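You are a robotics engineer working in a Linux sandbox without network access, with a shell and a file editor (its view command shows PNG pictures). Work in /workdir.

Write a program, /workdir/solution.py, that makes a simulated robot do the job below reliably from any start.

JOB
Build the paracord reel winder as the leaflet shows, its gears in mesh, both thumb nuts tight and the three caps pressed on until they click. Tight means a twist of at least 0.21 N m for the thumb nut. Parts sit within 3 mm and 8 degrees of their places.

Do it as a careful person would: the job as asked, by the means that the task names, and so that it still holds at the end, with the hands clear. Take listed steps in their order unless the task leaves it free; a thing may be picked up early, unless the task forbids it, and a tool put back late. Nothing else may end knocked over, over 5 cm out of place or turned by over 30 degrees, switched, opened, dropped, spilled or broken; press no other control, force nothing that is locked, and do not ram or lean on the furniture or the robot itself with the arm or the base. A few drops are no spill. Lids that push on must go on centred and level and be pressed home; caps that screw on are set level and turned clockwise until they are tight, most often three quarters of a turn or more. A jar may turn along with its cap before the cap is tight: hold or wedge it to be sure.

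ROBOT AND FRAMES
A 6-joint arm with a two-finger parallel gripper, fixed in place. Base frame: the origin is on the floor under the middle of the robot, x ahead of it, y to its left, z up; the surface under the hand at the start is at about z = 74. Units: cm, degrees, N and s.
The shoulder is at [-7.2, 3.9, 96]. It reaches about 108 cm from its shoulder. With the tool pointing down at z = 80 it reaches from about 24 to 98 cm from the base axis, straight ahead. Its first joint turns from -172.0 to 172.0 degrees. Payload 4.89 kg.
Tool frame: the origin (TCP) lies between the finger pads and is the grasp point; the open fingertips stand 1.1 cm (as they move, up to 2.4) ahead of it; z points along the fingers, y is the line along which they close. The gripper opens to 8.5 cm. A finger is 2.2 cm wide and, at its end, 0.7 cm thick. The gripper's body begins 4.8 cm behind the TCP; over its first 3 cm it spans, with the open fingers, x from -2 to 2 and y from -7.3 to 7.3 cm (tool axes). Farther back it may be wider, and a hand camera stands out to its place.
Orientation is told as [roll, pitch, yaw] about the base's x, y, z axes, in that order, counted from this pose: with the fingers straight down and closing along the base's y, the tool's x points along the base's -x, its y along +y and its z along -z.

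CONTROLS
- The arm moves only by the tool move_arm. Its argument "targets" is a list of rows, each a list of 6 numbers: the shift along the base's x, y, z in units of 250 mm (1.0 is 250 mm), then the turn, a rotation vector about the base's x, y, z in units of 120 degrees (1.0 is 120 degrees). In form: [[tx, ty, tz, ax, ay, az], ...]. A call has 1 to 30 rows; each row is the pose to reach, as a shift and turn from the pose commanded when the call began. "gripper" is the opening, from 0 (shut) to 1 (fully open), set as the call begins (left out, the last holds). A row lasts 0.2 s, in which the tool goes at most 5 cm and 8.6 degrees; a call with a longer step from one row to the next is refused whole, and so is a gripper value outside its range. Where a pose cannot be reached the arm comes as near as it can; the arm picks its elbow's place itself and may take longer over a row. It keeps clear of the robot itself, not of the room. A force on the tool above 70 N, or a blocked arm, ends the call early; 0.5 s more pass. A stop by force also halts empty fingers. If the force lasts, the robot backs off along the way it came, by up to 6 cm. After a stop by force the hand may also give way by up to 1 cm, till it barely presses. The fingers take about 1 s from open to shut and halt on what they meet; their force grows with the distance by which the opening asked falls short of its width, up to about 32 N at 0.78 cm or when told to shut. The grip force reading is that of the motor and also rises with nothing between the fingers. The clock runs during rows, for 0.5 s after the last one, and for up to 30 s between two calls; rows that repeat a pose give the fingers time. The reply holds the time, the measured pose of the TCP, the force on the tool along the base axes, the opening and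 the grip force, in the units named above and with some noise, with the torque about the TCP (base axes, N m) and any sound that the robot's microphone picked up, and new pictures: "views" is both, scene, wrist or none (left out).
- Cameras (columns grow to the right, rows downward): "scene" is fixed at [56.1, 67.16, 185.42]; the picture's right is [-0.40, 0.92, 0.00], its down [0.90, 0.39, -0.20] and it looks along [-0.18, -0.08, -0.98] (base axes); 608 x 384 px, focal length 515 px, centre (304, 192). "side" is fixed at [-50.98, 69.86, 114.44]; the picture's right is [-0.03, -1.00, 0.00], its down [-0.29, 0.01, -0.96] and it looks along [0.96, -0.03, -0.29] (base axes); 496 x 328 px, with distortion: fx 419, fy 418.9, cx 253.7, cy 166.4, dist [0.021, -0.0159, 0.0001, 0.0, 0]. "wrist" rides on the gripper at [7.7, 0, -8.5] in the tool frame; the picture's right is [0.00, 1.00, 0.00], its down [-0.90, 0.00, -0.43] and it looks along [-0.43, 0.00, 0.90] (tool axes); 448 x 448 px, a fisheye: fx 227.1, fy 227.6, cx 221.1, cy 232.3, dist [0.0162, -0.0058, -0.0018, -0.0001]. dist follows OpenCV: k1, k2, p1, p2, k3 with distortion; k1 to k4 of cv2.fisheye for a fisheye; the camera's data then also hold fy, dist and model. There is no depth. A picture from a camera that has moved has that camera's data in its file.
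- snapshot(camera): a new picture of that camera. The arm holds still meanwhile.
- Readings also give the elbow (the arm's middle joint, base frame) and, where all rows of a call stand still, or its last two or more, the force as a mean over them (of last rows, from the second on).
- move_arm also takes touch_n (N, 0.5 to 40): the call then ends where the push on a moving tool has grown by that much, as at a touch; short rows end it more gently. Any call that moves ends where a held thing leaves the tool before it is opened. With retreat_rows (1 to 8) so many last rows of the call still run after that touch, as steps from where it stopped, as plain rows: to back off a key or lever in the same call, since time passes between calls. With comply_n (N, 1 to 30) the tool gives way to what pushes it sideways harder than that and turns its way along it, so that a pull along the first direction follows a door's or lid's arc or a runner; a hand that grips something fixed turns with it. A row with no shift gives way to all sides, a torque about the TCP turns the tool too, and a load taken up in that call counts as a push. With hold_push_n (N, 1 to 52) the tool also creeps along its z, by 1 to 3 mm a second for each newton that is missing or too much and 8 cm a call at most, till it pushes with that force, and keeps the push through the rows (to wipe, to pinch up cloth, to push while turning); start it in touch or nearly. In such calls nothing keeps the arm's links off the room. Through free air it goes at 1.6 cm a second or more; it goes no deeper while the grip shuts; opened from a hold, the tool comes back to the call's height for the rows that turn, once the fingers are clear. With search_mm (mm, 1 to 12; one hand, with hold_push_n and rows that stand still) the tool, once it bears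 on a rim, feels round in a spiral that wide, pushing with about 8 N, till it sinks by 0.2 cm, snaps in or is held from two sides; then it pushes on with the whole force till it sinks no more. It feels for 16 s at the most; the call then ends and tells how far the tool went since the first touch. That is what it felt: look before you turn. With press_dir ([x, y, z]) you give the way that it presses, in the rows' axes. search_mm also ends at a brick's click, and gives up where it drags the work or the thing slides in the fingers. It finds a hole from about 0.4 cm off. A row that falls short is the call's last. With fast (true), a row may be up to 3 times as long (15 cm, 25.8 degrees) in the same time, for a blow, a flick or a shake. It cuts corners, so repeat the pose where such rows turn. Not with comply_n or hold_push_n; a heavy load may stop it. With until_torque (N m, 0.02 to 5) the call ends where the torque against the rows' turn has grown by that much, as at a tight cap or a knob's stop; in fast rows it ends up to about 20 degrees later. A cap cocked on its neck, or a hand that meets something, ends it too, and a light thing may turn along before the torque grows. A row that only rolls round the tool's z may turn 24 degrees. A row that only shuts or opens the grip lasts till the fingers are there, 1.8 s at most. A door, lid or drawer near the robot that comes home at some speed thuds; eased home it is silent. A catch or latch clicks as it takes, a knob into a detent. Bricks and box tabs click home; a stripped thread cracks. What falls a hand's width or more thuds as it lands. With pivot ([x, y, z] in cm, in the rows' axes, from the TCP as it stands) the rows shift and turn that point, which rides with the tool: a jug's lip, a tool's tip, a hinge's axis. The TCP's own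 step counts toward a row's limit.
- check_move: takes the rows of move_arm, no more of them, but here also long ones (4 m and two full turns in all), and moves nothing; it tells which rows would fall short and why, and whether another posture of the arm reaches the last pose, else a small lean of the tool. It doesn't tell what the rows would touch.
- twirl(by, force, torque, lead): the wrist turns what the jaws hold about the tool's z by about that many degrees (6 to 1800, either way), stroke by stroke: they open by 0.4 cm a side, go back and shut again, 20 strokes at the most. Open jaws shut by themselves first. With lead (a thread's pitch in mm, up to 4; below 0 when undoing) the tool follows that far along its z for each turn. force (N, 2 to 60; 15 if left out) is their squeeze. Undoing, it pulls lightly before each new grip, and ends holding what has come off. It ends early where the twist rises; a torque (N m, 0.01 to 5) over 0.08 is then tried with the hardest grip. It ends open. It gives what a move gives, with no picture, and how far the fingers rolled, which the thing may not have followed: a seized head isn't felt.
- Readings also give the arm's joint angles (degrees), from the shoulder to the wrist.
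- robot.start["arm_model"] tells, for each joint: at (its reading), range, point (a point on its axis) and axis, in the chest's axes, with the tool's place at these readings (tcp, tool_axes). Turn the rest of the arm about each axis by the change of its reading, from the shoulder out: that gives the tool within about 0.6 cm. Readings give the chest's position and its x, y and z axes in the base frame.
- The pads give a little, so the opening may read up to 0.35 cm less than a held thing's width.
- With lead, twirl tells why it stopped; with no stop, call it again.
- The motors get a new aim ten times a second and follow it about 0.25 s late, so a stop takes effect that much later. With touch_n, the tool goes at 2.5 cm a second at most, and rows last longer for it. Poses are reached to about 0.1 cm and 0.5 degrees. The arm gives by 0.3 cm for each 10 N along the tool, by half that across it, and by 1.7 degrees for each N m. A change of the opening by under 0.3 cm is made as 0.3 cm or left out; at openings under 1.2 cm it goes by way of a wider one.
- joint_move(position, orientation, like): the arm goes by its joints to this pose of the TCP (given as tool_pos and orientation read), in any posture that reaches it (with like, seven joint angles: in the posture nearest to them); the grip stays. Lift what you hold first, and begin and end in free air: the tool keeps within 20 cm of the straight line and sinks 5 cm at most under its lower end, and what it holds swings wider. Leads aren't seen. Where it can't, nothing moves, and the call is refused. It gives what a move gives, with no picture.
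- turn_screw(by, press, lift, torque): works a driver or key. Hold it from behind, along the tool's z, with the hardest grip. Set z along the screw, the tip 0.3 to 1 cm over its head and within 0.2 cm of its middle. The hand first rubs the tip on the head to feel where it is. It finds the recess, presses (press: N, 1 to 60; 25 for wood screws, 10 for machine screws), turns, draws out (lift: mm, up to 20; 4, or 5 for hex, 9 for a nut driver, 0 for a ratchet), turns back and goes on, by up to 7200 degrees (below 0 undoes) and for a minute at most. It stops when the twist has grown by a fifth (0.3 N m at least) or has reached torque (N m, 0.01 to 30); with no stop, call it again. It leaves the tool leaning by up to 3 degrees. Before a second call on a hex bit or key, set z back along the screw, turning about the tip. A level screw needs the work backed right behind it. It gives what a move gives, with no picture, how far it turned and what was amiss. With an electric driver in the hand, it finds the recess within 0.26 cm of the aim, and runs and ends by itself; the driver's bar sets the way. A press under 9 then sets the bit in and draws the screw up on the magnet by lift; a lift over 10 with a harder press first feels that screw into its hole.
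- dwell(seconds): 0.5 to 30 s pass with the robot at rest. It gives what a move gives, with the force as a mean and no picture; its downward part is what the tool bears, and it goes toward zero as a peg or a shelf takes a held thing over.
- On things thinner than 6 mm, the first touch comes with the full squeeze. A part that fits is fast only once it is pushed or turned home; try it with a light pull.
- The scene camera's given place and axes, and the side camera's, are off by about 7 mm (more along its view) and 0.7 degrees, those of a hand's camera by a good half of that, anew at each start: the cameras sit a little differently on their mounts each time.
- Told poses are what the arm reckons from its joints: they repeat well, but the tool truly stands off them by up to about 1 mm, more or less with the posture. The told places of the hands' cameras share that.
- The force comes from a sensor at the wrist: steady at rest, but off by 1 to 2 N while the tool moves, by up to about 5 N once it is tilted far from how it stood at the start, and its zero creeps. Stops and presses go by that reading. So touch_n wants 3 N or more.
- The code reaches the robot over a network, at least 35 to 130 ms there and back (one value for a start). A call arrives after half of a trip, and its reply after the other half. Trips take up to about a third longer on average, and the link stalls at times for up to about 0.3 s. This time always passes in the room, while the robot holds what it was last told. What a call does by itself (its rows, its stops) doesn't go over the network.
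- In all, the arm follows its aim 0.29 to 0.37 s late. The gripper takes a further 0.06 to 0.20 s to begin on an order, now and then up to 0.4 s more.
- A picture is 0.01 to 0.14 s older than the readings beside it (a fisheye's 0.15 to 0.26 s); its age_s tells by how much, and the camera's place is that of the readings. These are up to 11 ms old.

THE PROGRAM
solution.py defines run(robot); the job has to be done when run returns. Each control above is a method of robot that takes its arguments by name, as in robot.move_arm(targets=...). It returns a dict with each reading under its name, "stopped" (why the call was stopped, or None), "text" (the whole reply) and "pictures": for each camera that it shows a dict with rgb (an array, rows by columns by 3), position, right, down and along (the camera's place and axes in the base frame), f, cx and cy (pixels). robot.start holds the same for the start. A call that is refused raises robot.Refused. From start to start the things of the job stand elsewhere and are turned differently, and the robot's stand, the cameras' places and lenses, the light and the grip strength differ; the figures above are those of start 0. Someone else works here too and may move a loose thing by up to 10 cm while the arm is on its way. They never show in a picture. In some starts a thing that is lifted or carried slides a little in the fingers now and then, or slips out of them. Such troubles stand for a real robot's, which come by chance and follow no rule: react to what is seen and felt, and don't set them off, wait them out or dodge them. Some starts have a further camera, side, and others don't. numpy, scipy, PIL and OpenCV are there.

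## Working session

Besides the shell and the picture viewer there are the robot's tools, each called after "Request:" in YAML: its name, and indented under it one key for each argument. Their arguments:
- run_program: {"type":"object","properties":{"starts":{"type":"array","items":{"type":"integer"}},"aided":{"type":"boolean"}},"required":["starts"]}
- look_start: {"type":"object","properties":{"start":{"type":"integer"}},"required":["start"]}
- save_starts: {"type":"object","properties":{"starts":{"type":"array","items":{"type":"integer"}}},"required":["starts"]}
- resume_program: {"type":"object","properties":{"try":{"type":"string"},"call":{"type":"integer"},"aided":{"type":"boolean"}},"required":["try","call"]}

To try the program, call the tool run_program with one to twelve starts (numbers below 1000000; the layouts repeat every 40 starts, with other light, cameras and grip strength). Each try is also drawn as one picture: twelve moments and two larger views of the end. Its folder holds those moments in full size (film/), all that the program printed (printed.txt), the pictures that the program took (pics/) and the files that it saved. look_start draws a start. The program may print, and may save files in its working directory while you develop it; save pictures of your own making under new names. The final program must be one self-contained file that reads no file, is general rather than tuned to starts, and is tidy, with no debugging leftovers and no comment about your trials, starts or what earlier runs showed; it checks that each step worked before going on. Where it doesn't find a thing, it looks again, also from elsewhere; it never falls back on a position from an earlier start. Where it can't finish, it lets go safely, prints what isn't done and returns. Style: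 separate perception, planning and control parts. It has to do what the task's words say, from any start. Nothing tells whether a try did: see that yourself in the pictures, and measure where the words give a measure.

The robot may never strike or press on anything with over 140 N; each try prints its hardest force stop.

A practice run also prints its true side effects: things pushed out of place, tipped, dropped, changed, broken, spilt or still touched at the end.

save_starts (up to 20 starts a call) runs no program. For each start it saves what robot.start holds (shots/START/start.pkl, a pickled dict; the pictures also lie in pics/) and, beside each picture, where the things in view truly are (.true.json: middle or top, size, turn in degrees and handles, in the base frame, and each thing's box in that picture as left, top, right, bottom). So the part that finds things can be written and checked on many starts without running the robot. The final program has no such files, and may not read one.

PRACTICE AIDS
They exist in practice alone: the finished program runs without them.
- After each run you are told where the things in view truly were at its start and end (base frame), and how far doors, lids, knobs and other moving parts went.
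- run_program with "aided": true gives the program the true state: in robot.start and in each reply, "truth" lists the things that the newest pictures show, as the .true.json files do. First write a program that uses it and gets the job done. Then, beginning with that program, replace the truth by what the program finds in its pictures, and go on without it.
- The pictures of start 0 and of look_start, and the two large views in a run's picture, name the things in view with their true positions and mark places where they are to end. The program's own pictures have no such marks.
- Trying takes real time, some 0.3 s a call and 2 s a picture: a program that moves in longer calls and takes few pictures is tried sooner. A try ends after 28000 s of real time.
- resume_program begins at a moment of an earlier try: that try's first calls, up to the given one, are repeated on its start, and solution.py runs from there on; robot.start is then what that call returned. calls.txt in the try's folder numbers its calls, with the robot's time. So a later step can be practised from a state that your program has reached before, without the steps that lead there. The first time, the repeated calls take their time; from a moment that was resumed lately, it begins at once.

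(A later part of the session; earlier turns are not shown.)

```bash
cd /workdir && cat src/65_handling.py src/60_control.py
```

```text
# ----------------------------------------------------------------------------------------------
# Control: looking about
# ----------------------------------------------------------------------------------------------

CARRY_HEIGHT, SEARCH_HEIGHT = 5.5, 10.5
SURVEY_SPOTS = ((33, -16), (33, 10), (11, -3), (11, -18), (-11, -18), (-11, -3), (-33, 10), (-33, -16))
BASE_LOOKS = ((-7, 0, 20), (0, 45, 0), (7, 90, 25), (7, 180, 20), (0, 135, 0), (-7, 90, -5))    # x, yaw, lean
CLOSE_LOOKS = ((0, 0), (0, 30), (120, 25), (-120, 25))                                          # yaw, lean


class Impasse(Exception):
    """The job cannot go on."""


def travel(arm, scene, goal, opening=None, load=(), views="none", lowest=CARRY_HEIGHT):
    """Moves the hand over everything to this pose, and to this opening on the way."""
    openings = arm.opening, arm.opening if opening is None else opening
    route, options = plan_route(Relief(scene), arm.aim, goal, openings, load, lowest), {}
    if route is None:
        raise Trouble("there is no way for the arm")
    if opening is not None:
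        arm.follow(route[:2])
        route, options = route[2:], {"gripper": min(1.0, opening / FULL_OPENING)}
    if not arm.follow(route, settle=2, views=views, **options):
        scene.blocked.append(goal)
        raise Trouble(f"the arm was stopped: {arm.stopped}")
    arm.tare()


def insist(name, find, *looks):
    """Takes one look after another until `find` makes something of the views; returns that with them."""
    views = []
    for look in looks:
        views += look()
        found = find(views) if views else None
        if found is not None:
            return found, views
    raise Impasse(f"the {name} is not to be found")


class Lookout:
    """Takes the empty hand's camera about and keeps the scene up to date."""

    def __init__(self, arm):
        self.arm = arm
        table, _ = insist("table", lambda views: find_table(views, views[0].on_level(views[0].centre, TABLE_HEIGHT)),
                          lambda: [View(arm.reply["pictures"]["scene"])], lambda: [arm.scene_view(), arm.view()])
        self.scene = Scene(table)

    def look_at(self, target, distance, lowest=14.0, **wishes):
        """A view of this point from above, or none if the arm cannot get there."""
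        arm, scene = self.arm, self.scene
        screens = scene.screens()[:1] if scene.leaflet is not None else ()
        look = plan_look(Relief(scene), arm.aim, target, distance, lowest, screens, **wishes)
        if look is None:
            return []
        travel(arm, scene, look, FULL_OPENING, views="wrist", lowest=SEARCH_HEIGHT)
        return [arm.view()]

    def look_over(self, spots=SURVEY_SPOTS, distance=27.0, **wishes):
        return [view for x, y in spots for view in self.look_at(carry(self.scene.table.frame, (x, y, 0)), distance, **wishes)]

    def look_round(self, target):
        """Close views of a point from above and from three sides."""
        yaw = yaw_of(self.arm.aim)
        return [view for turn, lean in CLOSE_LOOKS for view in self.look_at(target, 22.0, yaw=yaw + turn, lean=lean)]

    def look_along_base(self):
        scene = self.scene
        along = yaw_of(scene.table.frame) + wrap(yaw_of(scene.base) - yaw_of(scene.table.frame), 180)
        return [view for x, yaw, lean in BASE_LOOKS
                for view in self.look_at(carry(scene.base, (x, 0, BASE_TOP)), 22.0, 15.0, yaw=along + yaw, lean=lean)]

    def survey(self):
        """Finds the leaflet, the base and the parts; returns the close views of the base."""
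        scene, high = self.scene, functools.partial(self.look_over, distance=48.0, lowest=35.0)
        leaflet, far = insist("leaflet", lambda views: find_leaflet(views, scene.table),
                              lambda: high(((-12, 0), (12, 0)), lean=20), lambda: high(((25, 5), (0, 5), (-25, 5)), lean=10))
        scene.leaflet = refine_leaflet(leaflet, far)
        scene.base, views = insist("base", lambda views: find_base(far + views, scene), self.look_over, lambda: self.look_over(lean=20))
        close = self.look_along_base()
        views += close
        self.calibrate(close, far + views)
        scene.table = refine_table(scene.table, far + views)
        scene.leaflet = refine_leaflet(scene.leaflet, far + views)
        scene.loose = find_parts([step.kind for step in STEPS], views, scene, scene.table.frame[:3, 3], scene.table.radius)
        for kind in SEARCH_ORDER:
            missing = sum(step.kind is kind for step in STEPS) - sum(part.kind is kind for part in scene.loose)
            scene.lost += [Part(kind, scene.table.frame, True) for _ in range(missing)]
        return close

    def calibrate(self, close, others=()):
        """Learns the hand camera's mount and the base's pose from close views of the base."""
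        mount, base, support = fit_mount(close, self.scene.base)
        if support < LEAST_SUPPORT:
            raise Trouble("the base is not seen clearly")
        self.arm.mount, self.scene.base = mount, base
        for view in others:
            view.remount(mount)

    def relocate_base(self):
        """Finds the base again after it has been moved."""
        scene, before = self.scene, self.scene.base
        base, _ = insist("base", lambda views: find_base(views, scene),
                         lambda: [view for x in (-8, 8) for view in self.look_at(carry(before, (x, 0, 0)), 36.0, 22.0)], self.look_over)
        scene.base = upright(*base[:3, 3], yaw_of(before) + wrap(yaw_of(base) - yaw_of(before), 180))
        scene.base, support = fit_base(self.look_along_base(), scene)
        if support < LEAST_SUPPORT:
            raise Trouble("the base is not seen clearly")

    def review(self, view):
        """Notes as lost what this view shows to have been moved; tells whether all was in its place."""
        moved = [part for part in self.scene.loose if has_moved(part, view, self.scene)]
        self.scene.lose(moved)
        return not moved

    def search(self, lost, step):
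        """Finds a part again: round where it last was, on its stand or this step's pin, or else anywhere on the table; or None."""
        scene, views, tried = self.scene, [], []
        near = scene.table.nearest(lost.middle)
        seats = [(frame, 0.1) for shape, frame in scene.stands if shape is lost.kind.stand]
        seats += [(scene.base @ step.seat, step.entry - step.z)] if lost.kind is step.kind else []
        threaded = [find_threaded(lost.kind, seat, height, self.look_round(seat[:3, 3]), scene)
                    for seat, height in seats if gap(near, seat[:3, 3]) < 3.0]
        for aside in ((0, 0, 0), (9, -4, 0), (-9, -4, 0)):
            views += self.look_at(scene.table.nearest(near + scene.table.frame[:3, :3] @ aside), 26.0)
            score, part = max([self.recognise(lost, views, near, 15.0, tried), *threaded], key=lambda find: find[0])
            if score > SURE_EVIDENCE:
                return part
        for lean in (0, 20):
            views = self.look_over(lean=lean)
            for _ in range(2):
                score, part = self.recognise(lost, views, scene.table.frame[:3, 3], scene.table.radius, tried)
                if score > SURE_EVIDENCE:
                    return part
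        return None

    def recognise(self, lost, views, centre, reach, tried):
        """The evidence for the likeliest sighting of a lost part, away from the places tried, and the part as seen."""
        scene, kind = self.scene, lost.kind
        for part in find_parts([kind], views, scene, centre, reach + kind.radius) if lost.stocked and views else ():
            return math.inf, part
        places = landing_places(scene, centre, reach)
        for place in tried:
            places = places[np.linalg.norm((places - place)[:, :2], axis=1) > 1.5]
        _, guess = find_fallen(kind, places, views, scene)
        if guess is None:
            return 0.0, None
        tried.append(guess.middle)
        close = self.look_round(guess.middle)
        floor = square_cells((*guess.middle[:2], scene.table.z), 2.0, 0.3).reshape(-1, 3)
        tops = landing_places(scene, guess.middle, 2.0)
        score, part = max((find_fallen(kind, places, close, scene) for places in (floor, tops[tops[:, 2] > scene.table.z + 0.1])),
                          key=lambda find: find[0])
        return max((score, part), find_propped(part, close, scene), key=lambda find: find[0]) if part else (0.0, None)


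# ----------------------------------------------------------------------------------------------
# Control: handling the parts
# ----------------------------------------------------------------------------------------------

SEATED_TWIST, FIRM_TWIST = 0.15, 0.3     # N m; a nut counts as tight from 0.21 on
MOST_STROKES = 36
PECKS = [(along, across) for across in (0.0, 0.15, -0.15) for along in (0.0, 0.14, -0.14, 0.28, -0.28)] + [(0.45, 0), (-0.45, 0), (0, 0)]


class Hand:
    """Takes parts, sets them in their places, and presses or screws them home."""

    def __init__(self, arm, scene):
        self.arm, self.scene = arm, scene
        self.part = None     # the part in the fingers
        self.grasp = None    # how it was taken
        self.held = None     # its pose in the tool frame

    @property
    def frame(self):
        """The held part's pose."""
        return self.arm.tool @ self.held

    def go(self, goal, opening=None, views="none"):
        shape = self.part and self.part.kind.shape
        load = [carry(self.held, points) for points in (shape.edges[::3, :3], *shape.solids())] if self.part else ()
        travel(self.arm, self.scene, goal, opening, load, views)

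    def bring(self, frame, views="none"):
        """Carries the held part to this pose."""
        self.go(frame @ inverse(self.held), views=views)

    def take(self, part, grasp):
        """Comes down round a part, closes on it and lifts it a little."""
        arm, kind = self.arm, part.kind
        arm.follow([shifted(grasp.tool, (HEADROOM - 1.0) * UP)])
        arm.follow([grasp.tool], 0.5, 2, touch_n=10.0)
        if arm.tool[2, 3] - grasp.tool[2, 3] > 0.25:
            self.give_up(part, grasp, f"the fingers did not get down round the {kind.name}")
        arm.ease_off()
        arm.grip(0.0, "wrist")
        if not -0.45 < arm.opening - grasp.width < 0.3:
            arm.grip(grasp.opening)
            self.give_up(part, grasp, f"the fingers did not close on the {kind.name}")
        self.scene.take_up(part)
        self.part, self.grasp, self.held = Part(kind, part.frame), grasp, inverse(arm.tool) @ part.frame
        arm.load_width = arm.opening
        self.check_hold(arm.view())
        arm.rise(2.0, 0.7)

    def give_up(self, part, grasp, reason):
        """Backs off from a grasp that has failed; the part has to be looked at anew."""
        self.scene.blocked.append(grasp.tool)
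        self.scene.lose([part])
        self.arm.rise(HEADROOM)
        raise Trouble(reason)

    def push(self, push):
        """Pushes a part along with the shut fingertips, or drags it by its top; it then has to be looked at anew."""
        arm, part = self.arm, push.part
        self.go(shifted(push.tool, HEADROOM * UP), 0.0)
        self.scene.blocked.append(push.tool)
        self.scene.lose([part])
        start, free = push.tool[:3, 3], arm.sink(HEADROOM + 0.5 * push.on_top, 6.0, 0.5)
        if push.on_top and not free:
            arm.drag(push.way)
        elif free and not push.on_top:
            arm.follow([shifted(push.tool, push.way)], 0.3, touch_n=6.0)
            arm.follow([shifted(arm.aim, 0.08 * (start - arm.aim[:3, 3]))])
        part.frame = shifted(part.frame, (arm.aim[:3, 3] - start) * (1, 1, 0))
        arm.rise(HEADROOM)

    def check_hold(self, view):
        """Learns from a view how the part sits in the fingers; tells whether it is still about as it was taken."""
        held = fit_held(self.part.kind, self.held, view)
        if held is not None:
            self.held = held
        return held is not None

    def let_go(self, opening, views="none"):
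        """Opens and rises; the part counts as lost until it has been seen again."""
        self.arm.ease_off()
        self.scene.lost.append(self.part.at(self.frame))
        self.part = None
        self.arm.grip(opening)
        self.arm.rise(HEADROOM, 1.5, settle=2, views=views)

    def set_down(self, release):
        """Sets the held part on the table."""
        self.bring(shifted(release.frame, 3.0 * UP))
        self.arm.sink(3.05, 5.0, 0.3)
        self.let_go(release.opening)

    def get_free(self):
        """Empties the hand after a mishap: what is still in it is set down on the table."""
        arm, width = self.arm, self.grasp.width
        arm.grip(0.0)
        arm.ease_off()
        holding = arm.opening > min(1.0, width - 0.3)
        if not holding or not arm.rise(HEADROOM, 0.5, touch_n=8.0) and arm.stopped != FELL_SHORT:
            self.let_go(width + 1.0)
            return
        arm.load_width = arm.opening
        release = plan_setting_down(self.scene, self.part.kind, self.grasp, self.held)
        if release is None:
            raise Impasse(f"there is no room to set the {self.part.kind.name} down")
        self.set_down(release)

    def hover(self, step, goal):
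        """Brings the part over its seat; returns its goal there as the hand camera sees it, or None if the base has moved."""
        scene, kind, on_base = self.scene, step.kind, inverse(self.scene.base) @ goal
        over = shifted(on_base, (step.berth, 0.0, step.entry + 1.5 - on_base[2, 3]))
        for tool in plan_sightings(scene, scene.base @ over @ inverse(self.held), self.arm.opening, kind is PLATE):
            self.go(tool, views="wrist")
            view = self.arm.view()
            if not self.check_hold(view):
                raise Trouble(f"the {kind.name} has slid in the fingers")
            base = refit_base(view, scene, [(kind.shape, view.tool @ self.held)])
            if base is not None:
                scene.base = base
                if gap(self.frame[:3, 3], (base @ over)[:3, 3]) > 1.0:
                    self.bring(base @ over)
                return base @ on_base
        return None

    def lower(self, step, goal):
        """Lowers the part from over its seat and works it in where it is held up; the smooth cord guide bears only a light push."""
        arm, kind = self.arm, step.kind
        entry, home = shifted(goal, (self.scene.base[2, 3] + step.entry - goal[2, 3]) * UP), goal[2, 3] + step.leeway
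        arm.follow([shifted(entry, 0.3 * UP) @ inverse(self.held)], 0.6, 2)
        wiggles = [functools.partial(self.wiggle, angle) for angle in kind.wiggles]
        push, searches = (10.0, 0.2), [arm.give_way, arm.feel_round] * 2
        if kind is GUIDE:
            push = 5.0, 0.08
            searches = [remedy for offset in PECKS for remedy in (wiggles[0], functools.partial(self.peck, entry, *offset))]
        while True:
            arm.sink(self.frame[2, 3] - home + 0.45, *push)
            if self.frame[2, 3] < home:
                return
            entered = self.frame[2, 3] < entry[2, 3] - (0.25 if kind is GUIDE else 0.6)
            remedies = wiggles if wiggles and (entered or not searches) else searches
            if not remedies:
                self.scene.blocked.append(arm.aim)
                raise Trouble(f"the {kind.name} does not go into its place")
            remedies.pop(0)()

    def wiggle(self, angle):
        """Turns the held part to and fro about its axis, less far where the hand has little room."""
        arm, relief, about = self.arm, Relief(self.scene), self.frame[:3, 3]
        while angle > 12 and max(relief.crowding(turned(arm.aim, side * angle * UP, about), arm.opening) for side in (-1, 1)) == math.inf:
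            angle -= 4
        arm.wiggle(about, angle)

    def peck(self, entry, along, across):
        """Lifts the part off the flat rim that holds it up, and brings it over another point near its entry.

        The height of the rim tells where along the camera's line of sight the part really is.
        """
        arm, frame = self.arm, self.frame
        sight, miss = frame[:3, 3] - carry(arm.tool, CAMERA_IN_TOOL), entry[2, 3] - frame[2, 3]
        if 0.08 < abs(miss) < 0.4:
            self.held = inverse(arm.tool) @ shifted(frame, sight * miss / sight[2])
        arm.rise(0.5)
        arm.follow([shifted(entry, rotation((0, 0, yaw_of(arm.aim))) @ (along, across, 0.3)) @ inverse(self.held)], 0.6, 2)

    def touch(self, point, force, swing=0):
        """Comes down on a point with the shut fingertips; returns how far above it they stopped."""
        tool = plan_press(self.scene, point, swing)
        if tool is None:
            raise Trouble("there is no room to press")
        self.go(shifted(tool, 1.6 * UP), 0.0)
        self.arm.sink(2.3 + ARM_GIVE * force, force, 0.15)
        return self.arm.tool[2, 3] - tool[2, 3]

    def press(self, point, force):
        """Presses on a point and rises again; returns how far above it the fingertips stopped."""
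        proud = self.touch(point, force)
        self.arm.rise(2.5)
        return proud

    def seat_plate(self, step):
        top = step.z + PLATE.height
        if max(self.press(carry(self.scene.base, (x, 0, top)), 15.0) for x in PLATE_PRESSES) > 0.2:
            raise Trouble("the bridge plate does not lie flat")

    def seat_guide(self, step):
        if abs(self.press(carry(self.scene.base @ step.seat, GUIDE.height * UP), 8.0)) > 0.25:
            raise Trouble("the cord guide does not stand in its slot")

    def screw_down(self, step):
        """Turns a nut down its stud and tightens it; where the fingers slip, the fingertips press and turn it."""
        arm, grip = self.arm, plan_twirl(self.scene, step)
        if grip is None:
            raise Trouble("there is no room to turn the thumb nut")
        seat, opening = self.scene.base @ step.seat, NUT.width + 0.9
        self.go(shifted(seat @ grip, 2.5 * UP), opening)
        if not arm.sink(2.5, 10.0, 0.4):
            raise Trouble("the fingers met something beside the thumb nut")
        for _ in range(MOST_STROKES):
            if arm.stroke(seat @ grip, opening, SEATED_TWIST, 23.0) or arm.opening < NUT.width - 0.5:
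                break
        tight = arm.opening > NUT.width - 0.5 and arm.stroke(seat @ grip, opening, FIRM_TWIST, 4.0)
        arm.grip(opening)
        arm.rise(3.0)
        proud = self.touch(carry(seat, NUT.height * UP), 8.0, 0 if tight else 60)
        tight = abs(proud) < 0.13 and (tight or arm.rub_round(47.0, 60.0, FIRM_TWIST))
        arm.rise(3.5)
        if not tight:
            raise Trouble("the thumb nut is not down and tight")

    def press_cap(self, step):
        """Presses a cap that has not yet clicked."""
        top = carry(self.scene.base @ step.seat, CAP.height * UP)
        for force in (32.0, 40.0):
            proud = self.press(top, force)
            if "snap" in self.arm.heard or abs(proud) < 0.1:
                return
            if proud < 0:
                break
        raise Trouble("the cap does not click on")
# ----------------------------------------------------------------------------------------------
# Control: moving the arm
# ----------------------------------------------------------------------------------------------

STROKE = 90.0        # the turn of one stroke on a nut
ARM_GIVE = 0.03      # how far the arm gives along the tool for each newton
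FELL_SHORT = "it fell short"


class Trouble(Exception):
    """Something did not go as planned."""


def steps_between(start, goal, stride, swing=8.0):
    """Poses from start (left out) to goal, at most `stride` cm and `swing` degrees apart."""
    shift, turn = goal[:3, 3] - start[:3, 3], rotation_vector(goal[:3, :3] @ start[:3, :3].T)
    count = max(1, math.ceil(np.linalg.norm(shift) / stride), math.ceil(np.linalg.norm(turn) / swing))
    return [turned(shifted(start, shift * share), turn * share) for share in np.arange(1, count + 1) / count]


def rolls(tool, angle, swing):
    """Poses that roll the tool about its own axis, clockwise as seen from behind, at most `swing` degrees apart."""
    count = max(1, math.ceil(abs(angle) / swing))
    return [turned(tool, angle * share * tool[:3, 2]) for share in np.arange(1, count + 1) / count]


class Arm:
    """The robot's arm, moved by poses of the tool, with its latest readings."""

    def __init__(self, robot):
        self.robot = robot
        self.mount = np.zeros(6)
        self.heard = ""
        self.free_push = 0.0
        self.load_width = 0.0    # the opening round what the fingers are meant to hold
        self._read(robot.start)
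        self.aim = self.tool

    def _read(self, reply):
        self.reply = reply
        self.tool = pose(reply["tool_pos"], Rotation.from_euler("xyz", reply["orientation"], degrees=True).as_matrix() @ TOOL_DOWN)
        self.opening = min(max(reply["grip_width"], 0.0), FULL_OPENING)
        self.push = reply.get("mean force", reply["force"])[2] - self.free_push
        self.stopped = reply["stopped"] or ""
        self.heard += f" {reply.get('heard', '')}"

    def _call(self, poses, views="none", **options):
        """One call through these poses.  Rows count from the aim, which the readings keep in check."""
        rows = [np.r_[(tool[:3, 3] - self.aim[:3, 3]) / 25.0, rotation_vector(tool[:3, :3] @ self.aim[:3, :3].T) / 120.0].tolist()
                for tool in poses]
        try:
            self._read(self.robot.move_arm(targets=rows, views=views, **options))
        except self.robot.Refused as refusal:
            raise Trouble(f"a move was refused: {refusal}") from refusal
        shift = self.tool[:3, 3] - poses[-1][:3, 3]
        turn = rotation_vector(self.tool[:3, :3] @ poses[-1][:3, :3].T)
        yielded = self.stopped or "hold_push_n" in options
        if yielded or np.linalg.norm(shift[:2]) > 0.3 or np.linalg.norm(turn) > 1.5:
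            self.aim = shifted(self.tool, -ARM_GIVE * max(0.0, self.push - 2.0) * UP)
        elif abs(self.push) < 2.5:
            self.aim = turned(shifted(poses[-1], 0.3 * shift), 0.3 * turn)
        else:
            self.aim = poses[-1]
        if not yielded and np.linalg.norm(shift) > 2.0:
            self.stopped = FELL_SHORT
        if self.load_width and (self.opening < self.load_width - 0.6 or "left the tool" in self.stopped):
            raise Trouble("the part has slipped")

    def follow(self, route, stride=4.5, settle=1, views="none", **options):
        """Goes through these poses; tells whether it got to the end without a stop."""
        poses = [self.aim]
        for tool in route:
            if not np.allclose(tool, poses[-1], atol=0.01):
                poses += steps_between(poses[-1], tool, stride)
        poses = poses[1:] + poses[-1:] * max(settle, len(poses) == 1)
        while poses:
            poses, count = steps_between(self.aim, poses[0], 4.8, 8.3) + poses[1:], 1
            while count < min(len(poses), 30) and np.trace(poses[count][:3, :3] @ self.aim[:3, :3].T) > -0.9:
                count += 1
            batch, poses = poses[:count], poses[count:]
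            self._call(batch, "none" if poses else views, **options)
            if self.stopped:
                return False
        return True

    def tare(self):
        """Takes the present force reading as that of a hand in free air."""
        self.free_push += self.push
        self.push = 0.0

    def rise(self, height, stride=1.0, **options):
        return self.follow([shifted(self.aim, height * UP)], stride, **options)

    def sink(self, depth, force, stride=0.2):
        """Goes slowly down; tells whether it got there without a push of this force."""
        return self.follow([shifted(self.aim, -depth * UP)], stride, 2, touch_n=force)

    def ease_off(self):
        """Takes away the push on what is under the hand."""
        if self.push > 3.0:
            self.rise(ARM_GIVE * self.push)

    def bear_down(self, force, poses, **options):
        """Pushes straight down with this force through these poses."""
        self._call(poses, hold_push_n=float(np.clip(force + self.free_push, 1.0, 52.0)), press_dir=[0, 0, -1], **options)

    def give_way(self):
        """Pushes down and lets a chamfer lead the held part in."""
        self.bear_down(8.0, [self.aim] * 8, comply_n=1.5)

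    def feel_round(self):
        """Feels in a spiral for the hole."""
        self.bear_down(8.0, [self.aim] * 10, search_mm=3.0)

    def wiggle(self, about, angle):
        """Turns to and fro about the upright through a point, with a light push."""
        shares = np.sin(np.linspace(0.0, 2 * math.pi, 29))
        self.bear_down(5.0, [turned(self.aim, (0, 0, angle * share), about) for share in shares])

    def drag(self, way):
        """Moves over the table by `way`, with a light push on what is under the fingertips."""
        self.bear_down(5.0, [self.aim] * 3 + steps_between(self.aim, shifted(self.aim, way), 0.5))

    def stroke(self, end, opening, torque, swing):
        """Turns back open, then clockwise to the end pose with the fingers shut; tells whether the twist rose to `torque`."""
        ahead = wrap(yaw_of(self.aim) - yaw_of(end))
        centring = steps_between(self.aim, turned(end, ahead * UP), 1.0)
        back = rolls(centring[-1], ahead - STROKE, 23.0)
        self._call([self.aim, *centring, *back, back[-1]], gripper=opening / FULL_OPENING)
        self._call([self.aim, *rolls(self.aim, STROKE, swing)], gripper=0.0, until_torque=torque)
        return "torque" in self.stopped

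    def rub_round(self, force, angle, torque):
        """Turns clockwise while pushing down; tells whether the twist rose to `torque`."""
        self.bear_down(force, [self.aim] * 10)
        self.bear_down(force, rolls(self.aim, angle, 3.0), until_torque=torque)
        return "torque" in self.stopped

    def grip(self, opening, views="none"):
        self.load_width = 0.0
        self._call([self.aim] * 2, views, gripper=min(1.0, opening / FULL_OPENING))

    def view(self):
        """The hand camera's picture from the latest call, or a new one."""
        if "wrist" not in self.reply["pictures"]:
            self._call([self.aim], "wrist")
        return View(self.reply["pictures"]["wrist"], self.tool, self.opening, self.mount)

    def scene_view(self):
        return View(self.robot.snapshot(camera="scene")["pictures"]["scene"])
```

Request:
run_program:
  starts: [161,162,163,164,165,166,167,168,169,170,171,172]

```text
start 161: the program ran to its end; ended at 1235 s after 472 calls; force stops 0; side effects: none; picture: runs/050_start161/film.png
truly, at the start (base frame, cm): winder base middle [50.0, 53.9, 79.4], turned -36.0 degrees; shaft bush middle [37.1, 72.6, 74.4], turned -74.0 degrees; large gear middle [21.9, 72.7, 76.3], turned -180.0 degrees; shaft bush middle [34.6, 76.4, 74.4], turned 132.0 degrees; middle gear middle [29.9, 51.6, 75.2], turned -135.0 degrees; shaft bush middle [9.8, 60.3, 74.4], turned -150.0 degrees; small gear middle [37.7, 87.3, 76.3], turned -27.0 degrees; pillar middle [26.8, 61.0, 75.7], turned 78.0 degrees; pillar middle [23.4, 53.4, 75.7], turned 175.0 degrees; bridge plate middle [39.5, 33.1, 75.6], turned -46.0 degrees; crank middle [57.8, 23.5, 76.0], turned -70.0 degrees; winder reel middle [71.9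, 28.3, 76.0], turned -23.0 degrees; cord guide middle [81.3, 35.3, 78.9], turned -65.0 degrees; shaft cap middle [43.5, 44.9, 74.7], turned 70.0 degrees; shaft cap middle [73.6, 18.7, 74.7], turned 172.0 degrees; shaft cap middle [46.7, 40.5, 74.7], turned -127.0 degrees
truly, at the end (base frame, cm): winder base middle [50.0, 53.9, 79.4], turned -36.0 degrees; shaft bush middle [48.7, 54.8, 75.8], turned -70.0 degrees; large gear middle [44.0, 58.2, 78.6], turned 144.0 degrees; shaft bush middle [52.4, 52.1, 75.8], turned 130.0 degrees; middle gear middle [48.7, 54.8, 77.5], turned -126.0 degrees; shaft bush middle [44.0, 58.2, 75.8], turned -146.0 degrees; small gear middle [52.4, 52.1, 78.6], turned -37.0 degrees; pillar middle [39.5, 61.5, 77.1], turned 81.0 degrees; pillar middle [57.6, 48.4, 77.1], turned 179.0 degrees; bridge plate middle [48.5, 54.9, 79.2], turned -36.0 degrees; crank middle [43.0, 56.9, 81.8], turned 54.0 degrees; winder reel middle [52.4, 52.1, 81.8], turned -37.0 degrees; cord guide middle [60.9, 46.0, 78.8], turned -36.0 degrees; shaft cap middle [44.0, 58.2, 82.1], turned 74.0 degrees; shaft cap middle [52.4, 52.1, 84.7], turned 176.0 degrees; shaft cap middle [48.7, 54.8, 80.7], turned -123.0 degrees

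start 162: the program ran to its end; ended at 1070 s after 419 calls; force stops 0; side effects: none; picture: runs/050_start162/film.png
truly, at the start (base frame, cm): winder base middle [42.8, 56.9, 79.4], turned -48.0 degrees; shaft bush middle [11.3, 84.3, 74.4], turned -86.0 degrees; large gear middle [9.6, 74.1, 76.3], turned 115.0 degrees; shaft bush middle [24.6, 77.4, 74.4], turned 33.0 degrees; middle gear middle [27.7, 90.4, 75.2], turned 116.0 degrees; shaft bush middle [51.7, 61.9, 74.4], turned -64.0 degrees; small gear middle [17.1, 79.8, 76.3], turned -168.0 degrees; pillar middle [18.3, 69.0, 75.7], turned 85.0 degrees; pillar middle [30.3, 78.9, 75.7], turned 8.0 degrees; bridge plate middle [25.9, 47.7, 75.6], turned -44.0 degrees; crank middle [56.7, 39.3, 76.0], turned 102.0 degrees; winder reel middle [82.9, 50.7, 76.0], turned -7.0 degrees; cord guide middle [69.7, 50.0, 78.9], turned -60.0 degrees; shaft cap middle [54.8, 21.7, 74.7], turned 35.0 degrees; shaft cap middle [36.1, 49.2, 74.7], turned -124.0 degrees; shaft cap middle [39.8, 37.6, 74.7], turned 134.0 degrees
truly, at the end (base frame, cm): winder base middle [42.8, 56.9, 79.4], turned -48.0 degrees; shaft bush middle [38.0, 62.4, 75.8], turned -85.0 degrees; large gear middle [38.0, 62.4, 78.6], turned 131.0 degrees; shaft bush middle [41.8, 58.1, 75.8], turned 34.0 degrees; middle gear middle [41.8, 58.1, 77.5], turned 122.0 degrees; small gear middle [44.8, 54.6, 78.6], turned -136.0 degrees; pillar middle [34.3, 66.6, 77.1], turned 86.0 degrees; pillar middle [49.1, 49.8, 77.1], turned 12.0 degrees; bridge plate middle [41.7, 58.1, 79.2], turned -48.0 degrees; crank middle [36.8, 61.3, 81.8], turned 41.0 degrees; winder reel middle [44.8, 54.6, 81.8], turned -48.0 degrees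; cord guide middle [51.8, 46.8, 78.8], turned -48.0 degrees; shaft cap middle [44.8, 54.6, 84.7], turned 37.0 degrees; shaft cap middle [38.0, 62.4, 82.1], turned -122.0 degrees; shaft cap middle [41.8, 58.1, 80.7], turned 136.0 degrees; thumb nut middle [34.3, 66.6, 80.3], turned 141.0 degrees

start 163: the program ran to its end; ended at 988 s after 382 calls; force stops 0; side effects: none; picture: runs/050_start163/film.png
truly, at the start (base frame, cm): winder base middle [72.0, 12.8, 79.4], turned -90.0 degrees; shaft bush middle [82.2, 49.3, 74.4], turned -126.0 degrees; large gear middle [73.0, 36.5, 76.3], turned -90.0 degrees; shaft bush middle [73.1, 48.7, 74.4], turned 166.0 degrees; middle gear middle [62.7, 36.1, 75.2], turned 98.0 degrees; shaft bush middle [74.9, 54.7, 74.4], turned -56.0 degrees; small gear middle [57.8, 44.9, 76.3], turned 154.0 degrees; pillar middle [82.6, 44.8, 75.7], turned 5.0 degrees; pillar middle [56.8, 51.5, 75.7], turned -149.0 degrees; bridge plate middle [55.4, 21.6, 75.6], turned -92.0 degrees; crank middle [61.1, -14.8, 76.0], turned 174.0 degrees; winder reel middle [72.6, -8.7, 76.0], turned -59.0 degrees; cord guide middle [86.0, -16.0, 78.9], turned -99.0 degrees; shaft cap middle [62.7, 20.6, 74.7], turned -20.0 degrees; shaft cap middle [67.0, -26.5, 74.7], turned 173.0 degrees; shaft cap middle [62.2, -9.3, 74.7], turned -138.0 degrees
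truly, at the end (base frame, cm): winder base middle [72.0, 12.8, 79.4], turned -90.0 degrees; shaft bush middle [72.0, 9.8, 75.8], turned -131.0 degrees; large gear middle [72.0, 20.1, 78.6], turned -90.0 degrees; shaft bush middle [72.0, 14.4, 75.8], turned 167.0 degrees; middle gear middle [72.0, 14.3, 77.5], turned 100.0 degrees; shaft bush middle [72.0, 20.1, 75.8], turned -56.0 degrees; small gear middle [72.0, 9.8, 78.6], turned -180.0 degrees; pillar middle [72.0, 3.4, 77.1], turned 5.0 degrees; pillar middle [72.0, 25.7, 77.1], turned -149.0 degrees; bridge plate middle [72.0, 14.5, 79.2], turned -90.0 degrees; crank middle [70.4, 20.1, 81.8], turned 0.0 degrees; winder reel middle [71.9, 9.8, 81.8], turned -90.0 degrees; cord guide middle [72.0, -0.6, 78.8], turned -90.0 degrees; shaft cap middle [72.0, 20.1, 82.1], turned -20.0 degrees; shaft cap middle [72.0, 9.8, 84.7], turned 172.0 degrees; shaft cap middle [72.0, 14.3, 80.7], turned -138.0 degrees

start 164: the program ran to its end; ended at 1021 s after 388 calls; force stops 0; side effects: none; picture: runs/050_start164/film.png
truly, at the start (base frame, cm): winder base middle [39.8, 64.1, 79.4], turned -41.0 degrees; shaft bush middle [10.1, 63.7, 74.4], turned 5.0 degrees; large gear middle [15.1, 80.4, 76.3], turned 41.0 degrees; shaft bush middle [14.6, 67.2, 74.4], turned -128.0 degrees; middle gear middle [4.3, 75.7, 75.2], turned -174.0 degrees; shaft bush middle [-6.4, 79.8, 74.4], turned -124.0 degrees; small gear middle [23.8, 87.5, 76.3], turned 95.0 degrees; pillar middle [28.2, 62.9, 75.7], turned -101.0 degrees; pillar middle [20.0, 71.7, 75.7], turned -147.0 degrees; bridge plate middle [26.6, 52.9, 75.6], turned -38.0 degrees; crank middle [45.9, 34.9, 76.0], turned -51.0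 degrees; winder reel middle [53.7, 42.6, 76.0], turned 63.0 degrees; cord guide middle [58.4, 50.4, 78.9], turned -36.0 degrees; shaft cap middle [53.0, 30.5, 74.7], turned 146.0 degrees; shaft cap middle [68.8, 40.6, 74.7], turned 71.0 degrees; shaft cap middle [42.0, 31.0, 74.7], turned 162.0 degrees
truly, at the end (base frame, cm): winder base middle [39.8, 64.1, 79.4], turned -41.0 degrees; shaft bush middle [38.6, 65.1, 75.8], turned 4.0 degrees; large gear middle [34.3, 68.9, 78.6], turned 49.0 degrees; shaft bush middle [42.1, 62.1, 75.8], turned -121.0 degrees; middle gear middle [38.7, 65.1, 77.5], turned -171.0 degrees; shaft bush middle [34.2, 68.9, 75.8], turned -125.0 degrees; small gear middle [42.1, 62.1, 78.6], turned 139.0 degrees; pillar middle [47.0, 57.9, 77.1], turned -102.0 degrees; pillar middle [30.1, 72.6, 77.1], turned -147.0 degrees; bridge plate middle [38.5, 65.3, 79.2], turned -41.0 degrees; crank middle [33.2, 67.6, 81.8], turned 49.0 degrees; winder reel middle [42.1, 62.1, 81.8], turned 50.0 degrees; cord guide middle [50.0, 55.2, 78.8], turned -41.0 degrees; shaft cap middle [38.6, 65.1, 80.7], turned 150.0 degrees; shaft cap middle [42.1, 62.1, 84.7], turned 70.0 degrees; shaft cap middle [34.3, 68.9, 82.1], turned 161.0 degrees

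start 165: the program ran to its end; ended at 1022 s after 400 calls; force stops 0; side effects: none; picture: runs/050_start165/film.png
truly, at the start (base frame, cm): winder base middle [50.4, 66.8, 79.4], turned -54.0 degrees; shaft bush middle [39.7, 95.0, 74.4], turned -119.0 degrees; large gear middle [20.1, 72.2, 76.3], turned 58.0 degrees; shaft bush middle [26.1, 62.1, 74.4], turned 37.0 degrees; middle gear middle [11.8, 82.1, 75.2], turned 114.0 degrees; shaft bush middle [29.1, 71.1, 74.4], turned 68.0 degrees; small gear middle [34.3, 64.5, 76.3], turned -147.0 degrees; pillar middle [20.4, 96.4, 75.7], turned 46.0 degrees; pillar middle [43.2, 60.2, 75.7], turned 165.0 degrees; bridge plate middle [37.9, 49.2, 75.6], turned -46.0 degrees; crank middle [30.5, 82.8, 76.0], turned -175.0 degrees; winder reel middle [55.3, 44.1, 76.0], turned 146.0 degrees; cord guide middle [78.6, 44.1, 78.9], turned -26.0 degrees; shaft cap middle [61.9, 30.8, 74.7], turned -91.0 degrees; shaft cap middle [76.8, 59.3, 74.7], turned -124.0 degrees; shaft cap middle [88.4, 59.4, 74.7], turned 113.0 degrees
truly, at the end (base frame, cm): winder base middle [50.4, 66.8, 79.4], turned -54.0 degrees; shaft bush middle [52.1, 64.4, 75.8], turned -115.0 degrees; large gear middle [46.1, 72.8, 78.6], turned 36.0 degrees; shaft bush middle [46.0, 72.8, 75.8], turned 33.0 degrees; middle gear middle [49.5, 68.1, 77.5], turned 117.0 degrees; shaft bush middle [49.4, 68.1, 75.8], turned 65.0 degrees; small gear middle [52.2, 64.4, 78.6], turned -143.0 degrees; pillar middle [56.0, 59.2, 77.1], turned 42.0 degrees; pillar middle [42.8, 77.3, 77.1], turned 174.0 degrees; bridge plate middle [49.4, 68.3, 79.2], turned -54.0 degrees; crank middle [44.8, 71.8, 81.8], turned 36.0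 degrees; winder reel middle [52.1, 64.4, 81.8], turned 127.0 degrees; cord guide middle [58.4, 56.0, 78.8], turned 126.0 degrees; shaft cap middle [46.1, 72.8, 82.1], turned -16.0 degrees; shaft cap middle [52.2, 64.4, 84.7], turned -98.0 degrees; shaft cap middle [49.5, 68.1, 80.7], turned 48.0 degrees

start 166: the program ran to its end; ended at 1014 s after 396 calls; force stops 0; side effects: none; picture: runs/050_start166/film.png
truly, at the start (base frame, cm): winder base middle [44.0, 63.5, 79.4], turned 126.0 degrees; shaft bush middle [31.5, 62.3, 74.4], turned 166.0 degrees; large gear middle [22.4, 79.3, 76.3], turned 39.0 degrees; shaft bush middle [34.4, 91.9, 74.4], turned 89.0 degrees; middle gear middle [18.2, 92.6, 75.2], turned -121.0 degrees; shaft bush middle [15.9, 61.2, 74.4], turned 151.0 degrees; small gear middle [10.6, 76.1, 76.3], turned 168.0 degrees; pillar middle [24.0, 70.2, 75.7], turned -130.0 degrees; pillar middle [15.0, 82.1, 75.7], turned 72.0 degrees; bridge plate middle [32.0, 50.4, 75.6], turned -48.0 degrees; crank middle [64.2, 46.9, 76.0], turned 84.0 degrees; winder reel middle [54.9, 43.0, 76.0], turned 58.0 degrees; cord guide middle [75.6, 51.2, 78.9], turned -40.0 degrees; shaft cap middle [50.9, 36.4, 74.7], turned -94.0 degrees; shaft cap middle [44.7, 37.7, 74.7], turned 6.0 degrees; shaft cap middle [59.8, 35.9, 74.7], turned -109.0 degrees
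truly, at the end (base frame, cm): winder base middle [44.0, 63.5, 79.4], turned 126.0 degrees; shaft bush middle [44.9, 62.3, 75.8], turned 163.0 degrees; large gear middle [48.3, 57.6, 78.6], turned 36.0 degrees; shaft bush middle [42.2, 65.9, 75.8], turned 95.0 degrees; middle gear middle [44.9, 62.3, 77.5], turned -124.0 degrees; shaft bush middle [48.3, 57.6, 75.8], turned 148.0 degrees; small gear middle [42.2, 65.9, 78.6], turned 126.0 degrees; pillar middle [51.6, 53.1, 77.1], turned -134.0 degrees; pillar middle [38.4, 71.1, 77.1], turned 68.0 degrees; bridge plate middle [44.9, 62.1, 79.2], turned 126.0 degrees; crank middle [49.6, 58.5, 81.8], turned -144.0 degrees; winder reel middle [42.1, 65.9, 81.8], turned 35.0 degrees; cord guide middle [36.0, 74.3, 78.8], turned -52.0 degrees; shaft cap middle [44.9, 62.2, 80.7], turned -97.0 degrees; shaft cap middle [42.2, 65.9, 84.7], turned 2.0 degrees; shaft cap middle [48.3, 57.6, 82.1], turned -112.0 degrees

start 167: the program ran to its end; ended at 563 s after 241 calls; force stops 0; side effects: none; picture: runs/050_start167/film.png
truly, at the start (base frame, cm): winder base middle [49.6, 68.0, 79.4], turned -51.0 degrees; shaft bush middle [32.6, 79.0, 74.4], turned 125.0 degrees; large gear middle [18.8, 97.2, 76.3], turned -4.0 degrees; shaft bush middle [32.0, 72.5, 74.4], turned 83.0 degrees; middle gear middle [23.0, 85.7, 75.2], turned -58.0 degrees; shaft bush middle [39.1, 92.5, 74.4], turned 170.0 degrees; small gear middle [9.5, 83.2, 76.3], turned 15.0 degrees; pillar middle [16.2, 80.9, 75.7], turned 17.0 degrees; pillar middle [25.2, 76.1, 75.7], turned -11.0 degrees; bridge plate middle [38.9, 53.1, 75.6], turned -35.0 degrees; crank middle [57.7, 47.1, 76.0], turned -157.0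 degrees; winder reel middle [64.5, 40.4, 76.0], turned 124.0 degrees; cord guide middle [74.2, 45.2, 78.9], turned -46.0 degrees; shaft cap middle [84.1, 43.2, 74.7], turned -158.0 degrees; shaft cap middle [67.5, 56.5, 74.7], turned 59.0 degrees; shaft cap middle [68.9, 35.5, 74.7], turned 125.0 degrees
truly, at the end (base frame, cm): winder base middle [49.6, 68.0, 79.4], turned -51.0 degrees; shaft bush middle [48.6, 69.2, 75.8], turned 124.0 degrees; large gear middle [45.0, 73.7, 78.6], turned 40.0 degrees; shaft bush middle [45.0, 73.7, 75.8], turned 82.0 degrees; middle gear middle [48.6, 69.2, 77.5], turned -61.0 degrees; shaft bush middle [51.4, 65.6, 75.8], turned 169.0 degrees; small gear middle [51.5, 65.6, 78.6], turned 39.0 degrees; pillar middle [41.4, 78.0, 77.1], turned 15.0 degrees; pillar middle [55.6, 60.6, 77.1], turned -12.0 degrees; bridge plate middle [48.5, 69.3, 79.2], turned -51.0 degrees; crank middle [57.7, 47.1, 76.0], turned -157.0 degrees; winder reel middle [64.5, 40.4, 76.0], turned 124.0 degrees; cord guide middle [74.2, 45.2, 78.9], turned -46.0 degrees; shaft cap middle [84.1, 43.2, 74.7], turned -158.0 degrees; shaft cap middle [67.5, 56.5, 74.7], turned 59.0 degrees; shaft cap middle [68.9, 35.5, 74.7], turned 125.0 degrees
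Stopped because the thumb nut does not get to its place. Not fitted: thumb nut, thumb nut, reel, crank, cap, cap, cap, cord guide.

start 168: the program ran to its end; ended at 988 s after 387 calls; force stops 0; side effects: none; picture: runs/050_start168/film.png
truly, at the start (base frame, cm): winder base middle [78.0, 11.8, 79.4], turned -85.0 degrees; shaft bush middle [79.9, 36.7, 74.4], turned 147.0 degrees; large gear middle [61.5, 52.9, 76.3], turned -124.0 degrees; shaft bush middle [61.2, 38.9, 74.4], turned -15.0 degrees; middle gear middle [96.1, 44.1, 75.2], turned 153.0 degrees; shaft bush middle [59.3, 42.9, 74.4], turned 171.0 degrees; small gear middle [68.8, 38.4, 76.3], turned 62.0 degrees; pillar middle [70.3, 56.0, 75.7], turned -119.0 degrees; pillar middle [85.1, 52.4, 75.7], turned 42.0 degrees; bridge plate middle [57.7, 12.8, 75.6], turned -89.0 degrees; crank middle [65.9, 22.7, 76.0], turned -66.0 degrees; winder reel middle [80.1, -11.4, 76.0], turned 125.0 degrees; cord guide middle [77.5, -21.2, 78.9], turned -104.0 degrees; shaft cap middle [69.5, -15.6, 74.7], turned 52.0 degrees; shaft cap middle [58.7, -28.6, 74.7], turned -118.0 degrees; shaft cap middle [67.6, 3.9, 74.7], turned 127.0 degrees
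truly, at the end (base frame, cm): winder base middle [78.0, 11.8, 79.4], turned -85.0 degrees; shaft bush middle [77.9, 13.4, 75.8], turned 152.0 degrees; large gear middle [77.4, 19.1, 78.6], turned -85.0 degrees; shaft bush middle [77.4, 19.1, 75.8], turned -10.0 degrees; middle gear middle [77.9, 13.4, 77.5], turned 106.0 degrees; shaft bush middle [78.2, 8.8, 75.8], turned 172.0 degrees; small gear middle [78.3, 8.8, 78.6], turned 95.0 degrees; pillar middle [76.9, 24.6, 77.1], turned -114.0 degrees; pillar middle [78.8, 2.4, 77.1], turned 47.0 degrees; bridge plate middle [77.9, 13.6, 79.2], turned -85.0 degrees; crank middle [75.7, 19.0, 81.8], turned 5.0 degrees; winder reel middle [78.3, 8.8, 81.8], turned 95.0 degrees; cord guide middle [79.1, -1.6, 78.8], turned -85.0 degrees; shaft cap middle [77.9, 13.4, 80.7], turned 58.0 degrees; shaft cap middle [78.3, 8.8, 84.7], turned -134.0 degrees; shaft cap middle [77.4, 19.1, 82.1], turned 121.0 degrees

start 169: the program ran to its end; ended at 1026 s after 387 calls; force stops 0; side effects: none; picture: runs/050_start169/film.png
truly, at the start (base frame, cm): winder base middle [63.7, 58.1, 79.4], turned -40.0 degrees; shaft bush middle [37.9, 63.3, 74.4], turned -9.0 degrees; large gear middle [47.4, 77.2, 76.3], turned 54.0 degrees; shaft bush middle [28.4, 64.3, 74.4], turned 144.0 degrees; middle gear middle [33.8, 86.9, 75.2], turned 163.0 degrees; shaft bush middle [37.7, 69.8, 74.4], turned 103.0 degrees; small gear middle [27.3, 71.7, 76.3], turned -51.0 degrees; pillar middle [20.6, 73.4, 75.7], turned -86.0 degrees; pillar middle [42.8, 67.1, 75.7], turned -93.0 degrees; bridge plate middle [49.6, 52.5, 75.6], turned -42.0 degrees; crank middle [67.3, 40.2, 76.0], turned 140.0 degrees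; winder reel middle [76.0, 35.6, 76.0], turned -17.0 degrees; cord guide middle [95.5, 50.9, 78.9], turned -46.0 degrees; shaft cap middle [58.8, 35.6, 74.7], turned -73.0 degrees; shaft cap middle [75.0, 24.6, 74.7], turned 176.0 degrees; shaft cap middle [79.0, 45.1, 74.7], turned 28.0 degrees
truly, at the end (base frame, cm): winder base middle [63.7, 58.1, 79.4], turned -40.0 degrees; shaft bush middle [66.0, 56.2, 75.8], turned -4.0 degrees; large gear middle [58.1, 62.8, 78.6], turned 50.0 degrees; shaft bush middle [62.5, 59.1, 75.8], turned 144.0 degrees; middle gear middle [62.6, 59.1, 77.5], turned 170.0 degrees; shaft bush middle [58.1, 62.8, 75.8], turned 103.0 degrees; small gear middle [66.0, 56.1, 78.6], turned -42.0 degrees; pillar middle [53.8, 66.5, 77.1], turned -86.0 degrees; pillar middle [70.9, 52.0, 77.1], turned -94.0 degrees; bridge plate middle [62.5, 59.2, 79.2], turned -40.0 degrees; crank middle [57.1, 61.6, 81.8], turned 50.0 degrees; winder reel middle [66.0, 56.1, 81.8], turned -40.0 degrees; cord guide middle [73.9, 49.4, 78.8], turned -40.0 degrees; shaft cap middle [66.0, 56.1, 84.7], turned -74.0 degrees; shaft cap middle [58.1, 62.8, 82.1], turned 176.0 degrees; shaft cap middle [62.5, 59.1, 80.7], turned 28.0 degrees

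start 170: the program ran to its end; ended at 1946 s after 697 calls; force stops 0; side effects: none; picture: runs/050_start170/film.png
truly, at the start (base frame, cm): winder base middle [48.0, 54.8, 79.4], turned -45.0 degrees; shaft bush middle [8.2, 67.7, 74.4], turned -92.0 degrees; large gear middle [32.8, 84.8, 76.3], turned 34.0 degrees; shaft bush middle [25.6, 50.2, 74.4], turned -163.0 degrees; middle gear middle [26.1, 62.2, 75.2], turned 160.0 degrees; shaft bush middle [41.6, 72.4, 74.4], turned -103.0 degrees; small gear middle [25.5, 74.4, 76.3], turned 80.0 degrees; pillar middle [29.1, 69.4, 75.7], turned -156.0 degrees; pillar middle [34.5, 56.6, 75.7], turned 125.0 degrees; bridge plate middle [39.3, 44.2, 75.6], turned -45.0 degrees; crank middle [67.0, 25.4, 76.0], turned 55.0 degrees; winder reel middle [77.2, 22.8, 76.0], turned -46.0 degrees; cord guide middle [81.9, 37.8, 78.9], turned -69.0 degrees; shaft cap middle [60.4, 28.9, 74.7], turned 40.0 degrees; shaft cap middle [65.1, 43.6, 74.7], turned -71.0 degrees; shaft cap middle [70.7, 16.1, 74.7], turned -169.0 degrees
truly, at the end (base frame, cm): winder base middle [48.0, 54.8, 79.4], turned -46.0 degrees; shaft bush middle [50.1, 52.7, 75.8], turned -93.0 degrees; large gear middle [42.9, 60.1, 78.6], turned 44.0 degrees; shaft bush middle [46.9, 55.9, 75.8], turned -160.0 degrees; middle gear middle [46.9, 55.9, 77.5], turned 165.0 degrees; shaft bush middle [42.8, 60.1, 75.8], turned -99.0 degrees; small gear middle [50.1, 52.7, 78.6], turned 45.0 degrees; pillar middle [38.9, 64.1, 77.1], turned -152.0 degrees; pillar middle [54.5, 48.1, 77.1], turned 129.0 degrees; bridge plate middle [46.8, 56.0, 79.2], turned -46.0 degrees; crank middle [41.7, 58.9, 81.8], turned 44.0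 degrees; winder reel middle [50.1, 52.7, 81.8], turned -46.0 degrees; cord guide middle [57.5, 45.2, 78.8], turned -46.0 degrees; shaft cap middle [46.9, 55.9, 80.7], turned 45.0 degrees; shaft cap middle [42.8, 60.1, 82.1], turned -67.0 degrees; shaft cap middle [50.1, 52.7, 84.7], turned -164.0 degrees

start 171: the program ran to its end; ended at 1130 s after 430 calls; force stops 0; side effects: none; picture: runs/050_start171/film.png
truly, at the start (base frame, cm): winder base middle [46.8, 54.4, 79.4], turned -45.0 degrees; shaft bush middle [28.9, 58.5, 74.4], turned -50.0 degrees; large gear middle [35.8, 92.7, 76.3], turned -127.0 degrees; shaft bush middle [18.9, 57.7, 74.4], turned 81.0 degrees; middle gear middle [27.5, 87.4, 75.2], turned -87.0 degrees; shaft bush middle [10.1, 72.7, 74.4], turned 173.0 degrees; small gear middle [22.5, 62.7, 76.3], turned -164.0 degrees; pillar middle [12.8, 57.8, 75.7], turned -52.0 degrees; pillar middle [25.7, 74.6, 75.7], turned 149.0 degrees; bridge plate middle [32.8, 45.6, 75.6], turned -47.0 degrees; crank middle [50.9, 61.7, 76.0], turned -42.0 degrees; winder reel middle [57.7, 16.3, 76.0], turned -116.0 degrees; cord guide middle [60.2, 36.9, 78.9], turned -39.0 degrees; shaft cap middle [47.6, 42.4, 74.7], turned -38.0 degrees; shaft cap middle [51.6, 33.7, 74.7], turned -47.0 degrees; shaft cap middle [39.4, 49.5, 74.7], turned -91.0 degrees
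truly, at the end (base frame, cm): winder base middle [46.8, 54.4, 79.4], turned -45.0 degrees; shaft bush middle [48.9, 52.3, 75.8], turned -51.0 degrees; large gear middle [41.6, 59.7, 78.6], turned -135.0 degrees; shaft bush middle [41.6, 59.7, 75.8], turned 85.0 degrees; middle gear middle [45.7, 55.5, 77.5], turned -115.0 degrees; shaft bush middle [45.7, 55.5, 75.8], turned 177.0 degrees; small gear middle [48.9, 52.3, 78.6], turned -135.0 degrees; pillar middle [37.7, 63.7, 77.1], turned -48.0 degrees; pillar middle [53.5, 47.7, 77.1], turned 154.0 degrees; bridge plate middle [45.6, 55.7, 79.2], turned -45.0 degrees; crank middle [40.5, 58.5, 81.8], turned 45.0 degrees; winder reel middle [48.9, 52.3, 81.8], turned -136.0 degrees; cord guide middle [56.2, 44.9, 78.8], turned -45.0 degrees; shaft cap middle [48.9, 52.3, 84.7], turned -14.0 degrees; shaft cap middle [45.7, 55.5, 80.7], turned -43.0 degrees; shaft cap middle [41.6, 59.6, 82.1], turned -87.0 degrees

start 172: the program ran to its end; ended at 968 s after 370 calls; force stops 0; side effects: none; picture: runs/050_start172/film.png
truly, at the start (base frame, cm): winder base middle [24.4, -51.9, 79.4], turned 32.0 degrees; shaft bush middle [63.0, -29.7, 74.4], turned -164.0 degrees; large gear middle [39.8, -26.7, 76.3], turned 47.0 degrees; shaft bush middle [52.1, -12.4, 74.4], turned -18.0 degrees; middle gear middle [47.0, -18.9, 75.2], turned 48.0 degrees; shaft bush middle [25.4, -22.7, 74.4], turned -112.0 degrees; small gear middle [38.7, -16.3, 76.3], turned 130.0 degrees; pillar middle [31.2, -20.2, 75.7], turned -6.0 degrees; pillar middle [48.5, -41.1, 75.7], turned 105.0 degrees; bridge plate middle [20.5, -37.0, 75.6], turned -129.0 degrees; crank middle [4.8, -46.1, 76.0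], turned 151.0 degrees; winder reel middle [6.5, -68.8, 76.0], turned 1.0 degrees; cord guide middle [18.2, -83.6, 78.9], turned -161.0 degrees; shaft cap middle [-1.1, -61.6, 74.7], turned 101.0 degrees; shaft cap middle [0.0, -55.7, 74.7], turned -81.0 degrees; shaft cap middle [-5.6, -57.4, 74.7], turned -162.0 degrees
truly, at the end (base frame, cm): winder base middle [24.4, -51.9, 79.4], turned 33.0 degrees; shaft bush middle [23.1, -52.7, 75.8], turned -161.0 degrees; large gear middle [18.2, -55.9, 78.6], turned 33.0 degrees; shaft bush middle [18.2, -55.8, 75.8], turned -15.0 degrees; middle gear middle [23.1, -52.8, 77.5], turned 42.0 degrees; shaft bush middle [27.0, -50.2, 75.8], turned -114.0 degrees; small gear middle [27.0, -50.3, 78.6], turned 123.0 degrees; pillar middle [32.4, -46.8, 77.1], turned -3.0 degrees; pillar middle [13.5, -58.8, 77.1], turned 108.0 degrees; bridge plate middle [23.0, -52.8, 79.2], turned 33.0 degrees; crank middle [19.1, -57.2, 81.8], turned 122.0 degrees; winder reel middle [27.0, -50.2, 81.8], turned 34.0 degrees; cord guide middle [18.2, -83.6, 78.9], turned -161.0 degrees; shaft cap middle [18.2, -55.8, 82.1], turned 102.0 degrees; shaft cap middle [0.2, -56.3, 74.7], turned -80.0 degrees; shaft cap middle [-5.6, -57.4, 74.7], turned -162.0 degrees
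Stopped because there is no way for the arm. Not fitted: cap, cap, cord guide.
```

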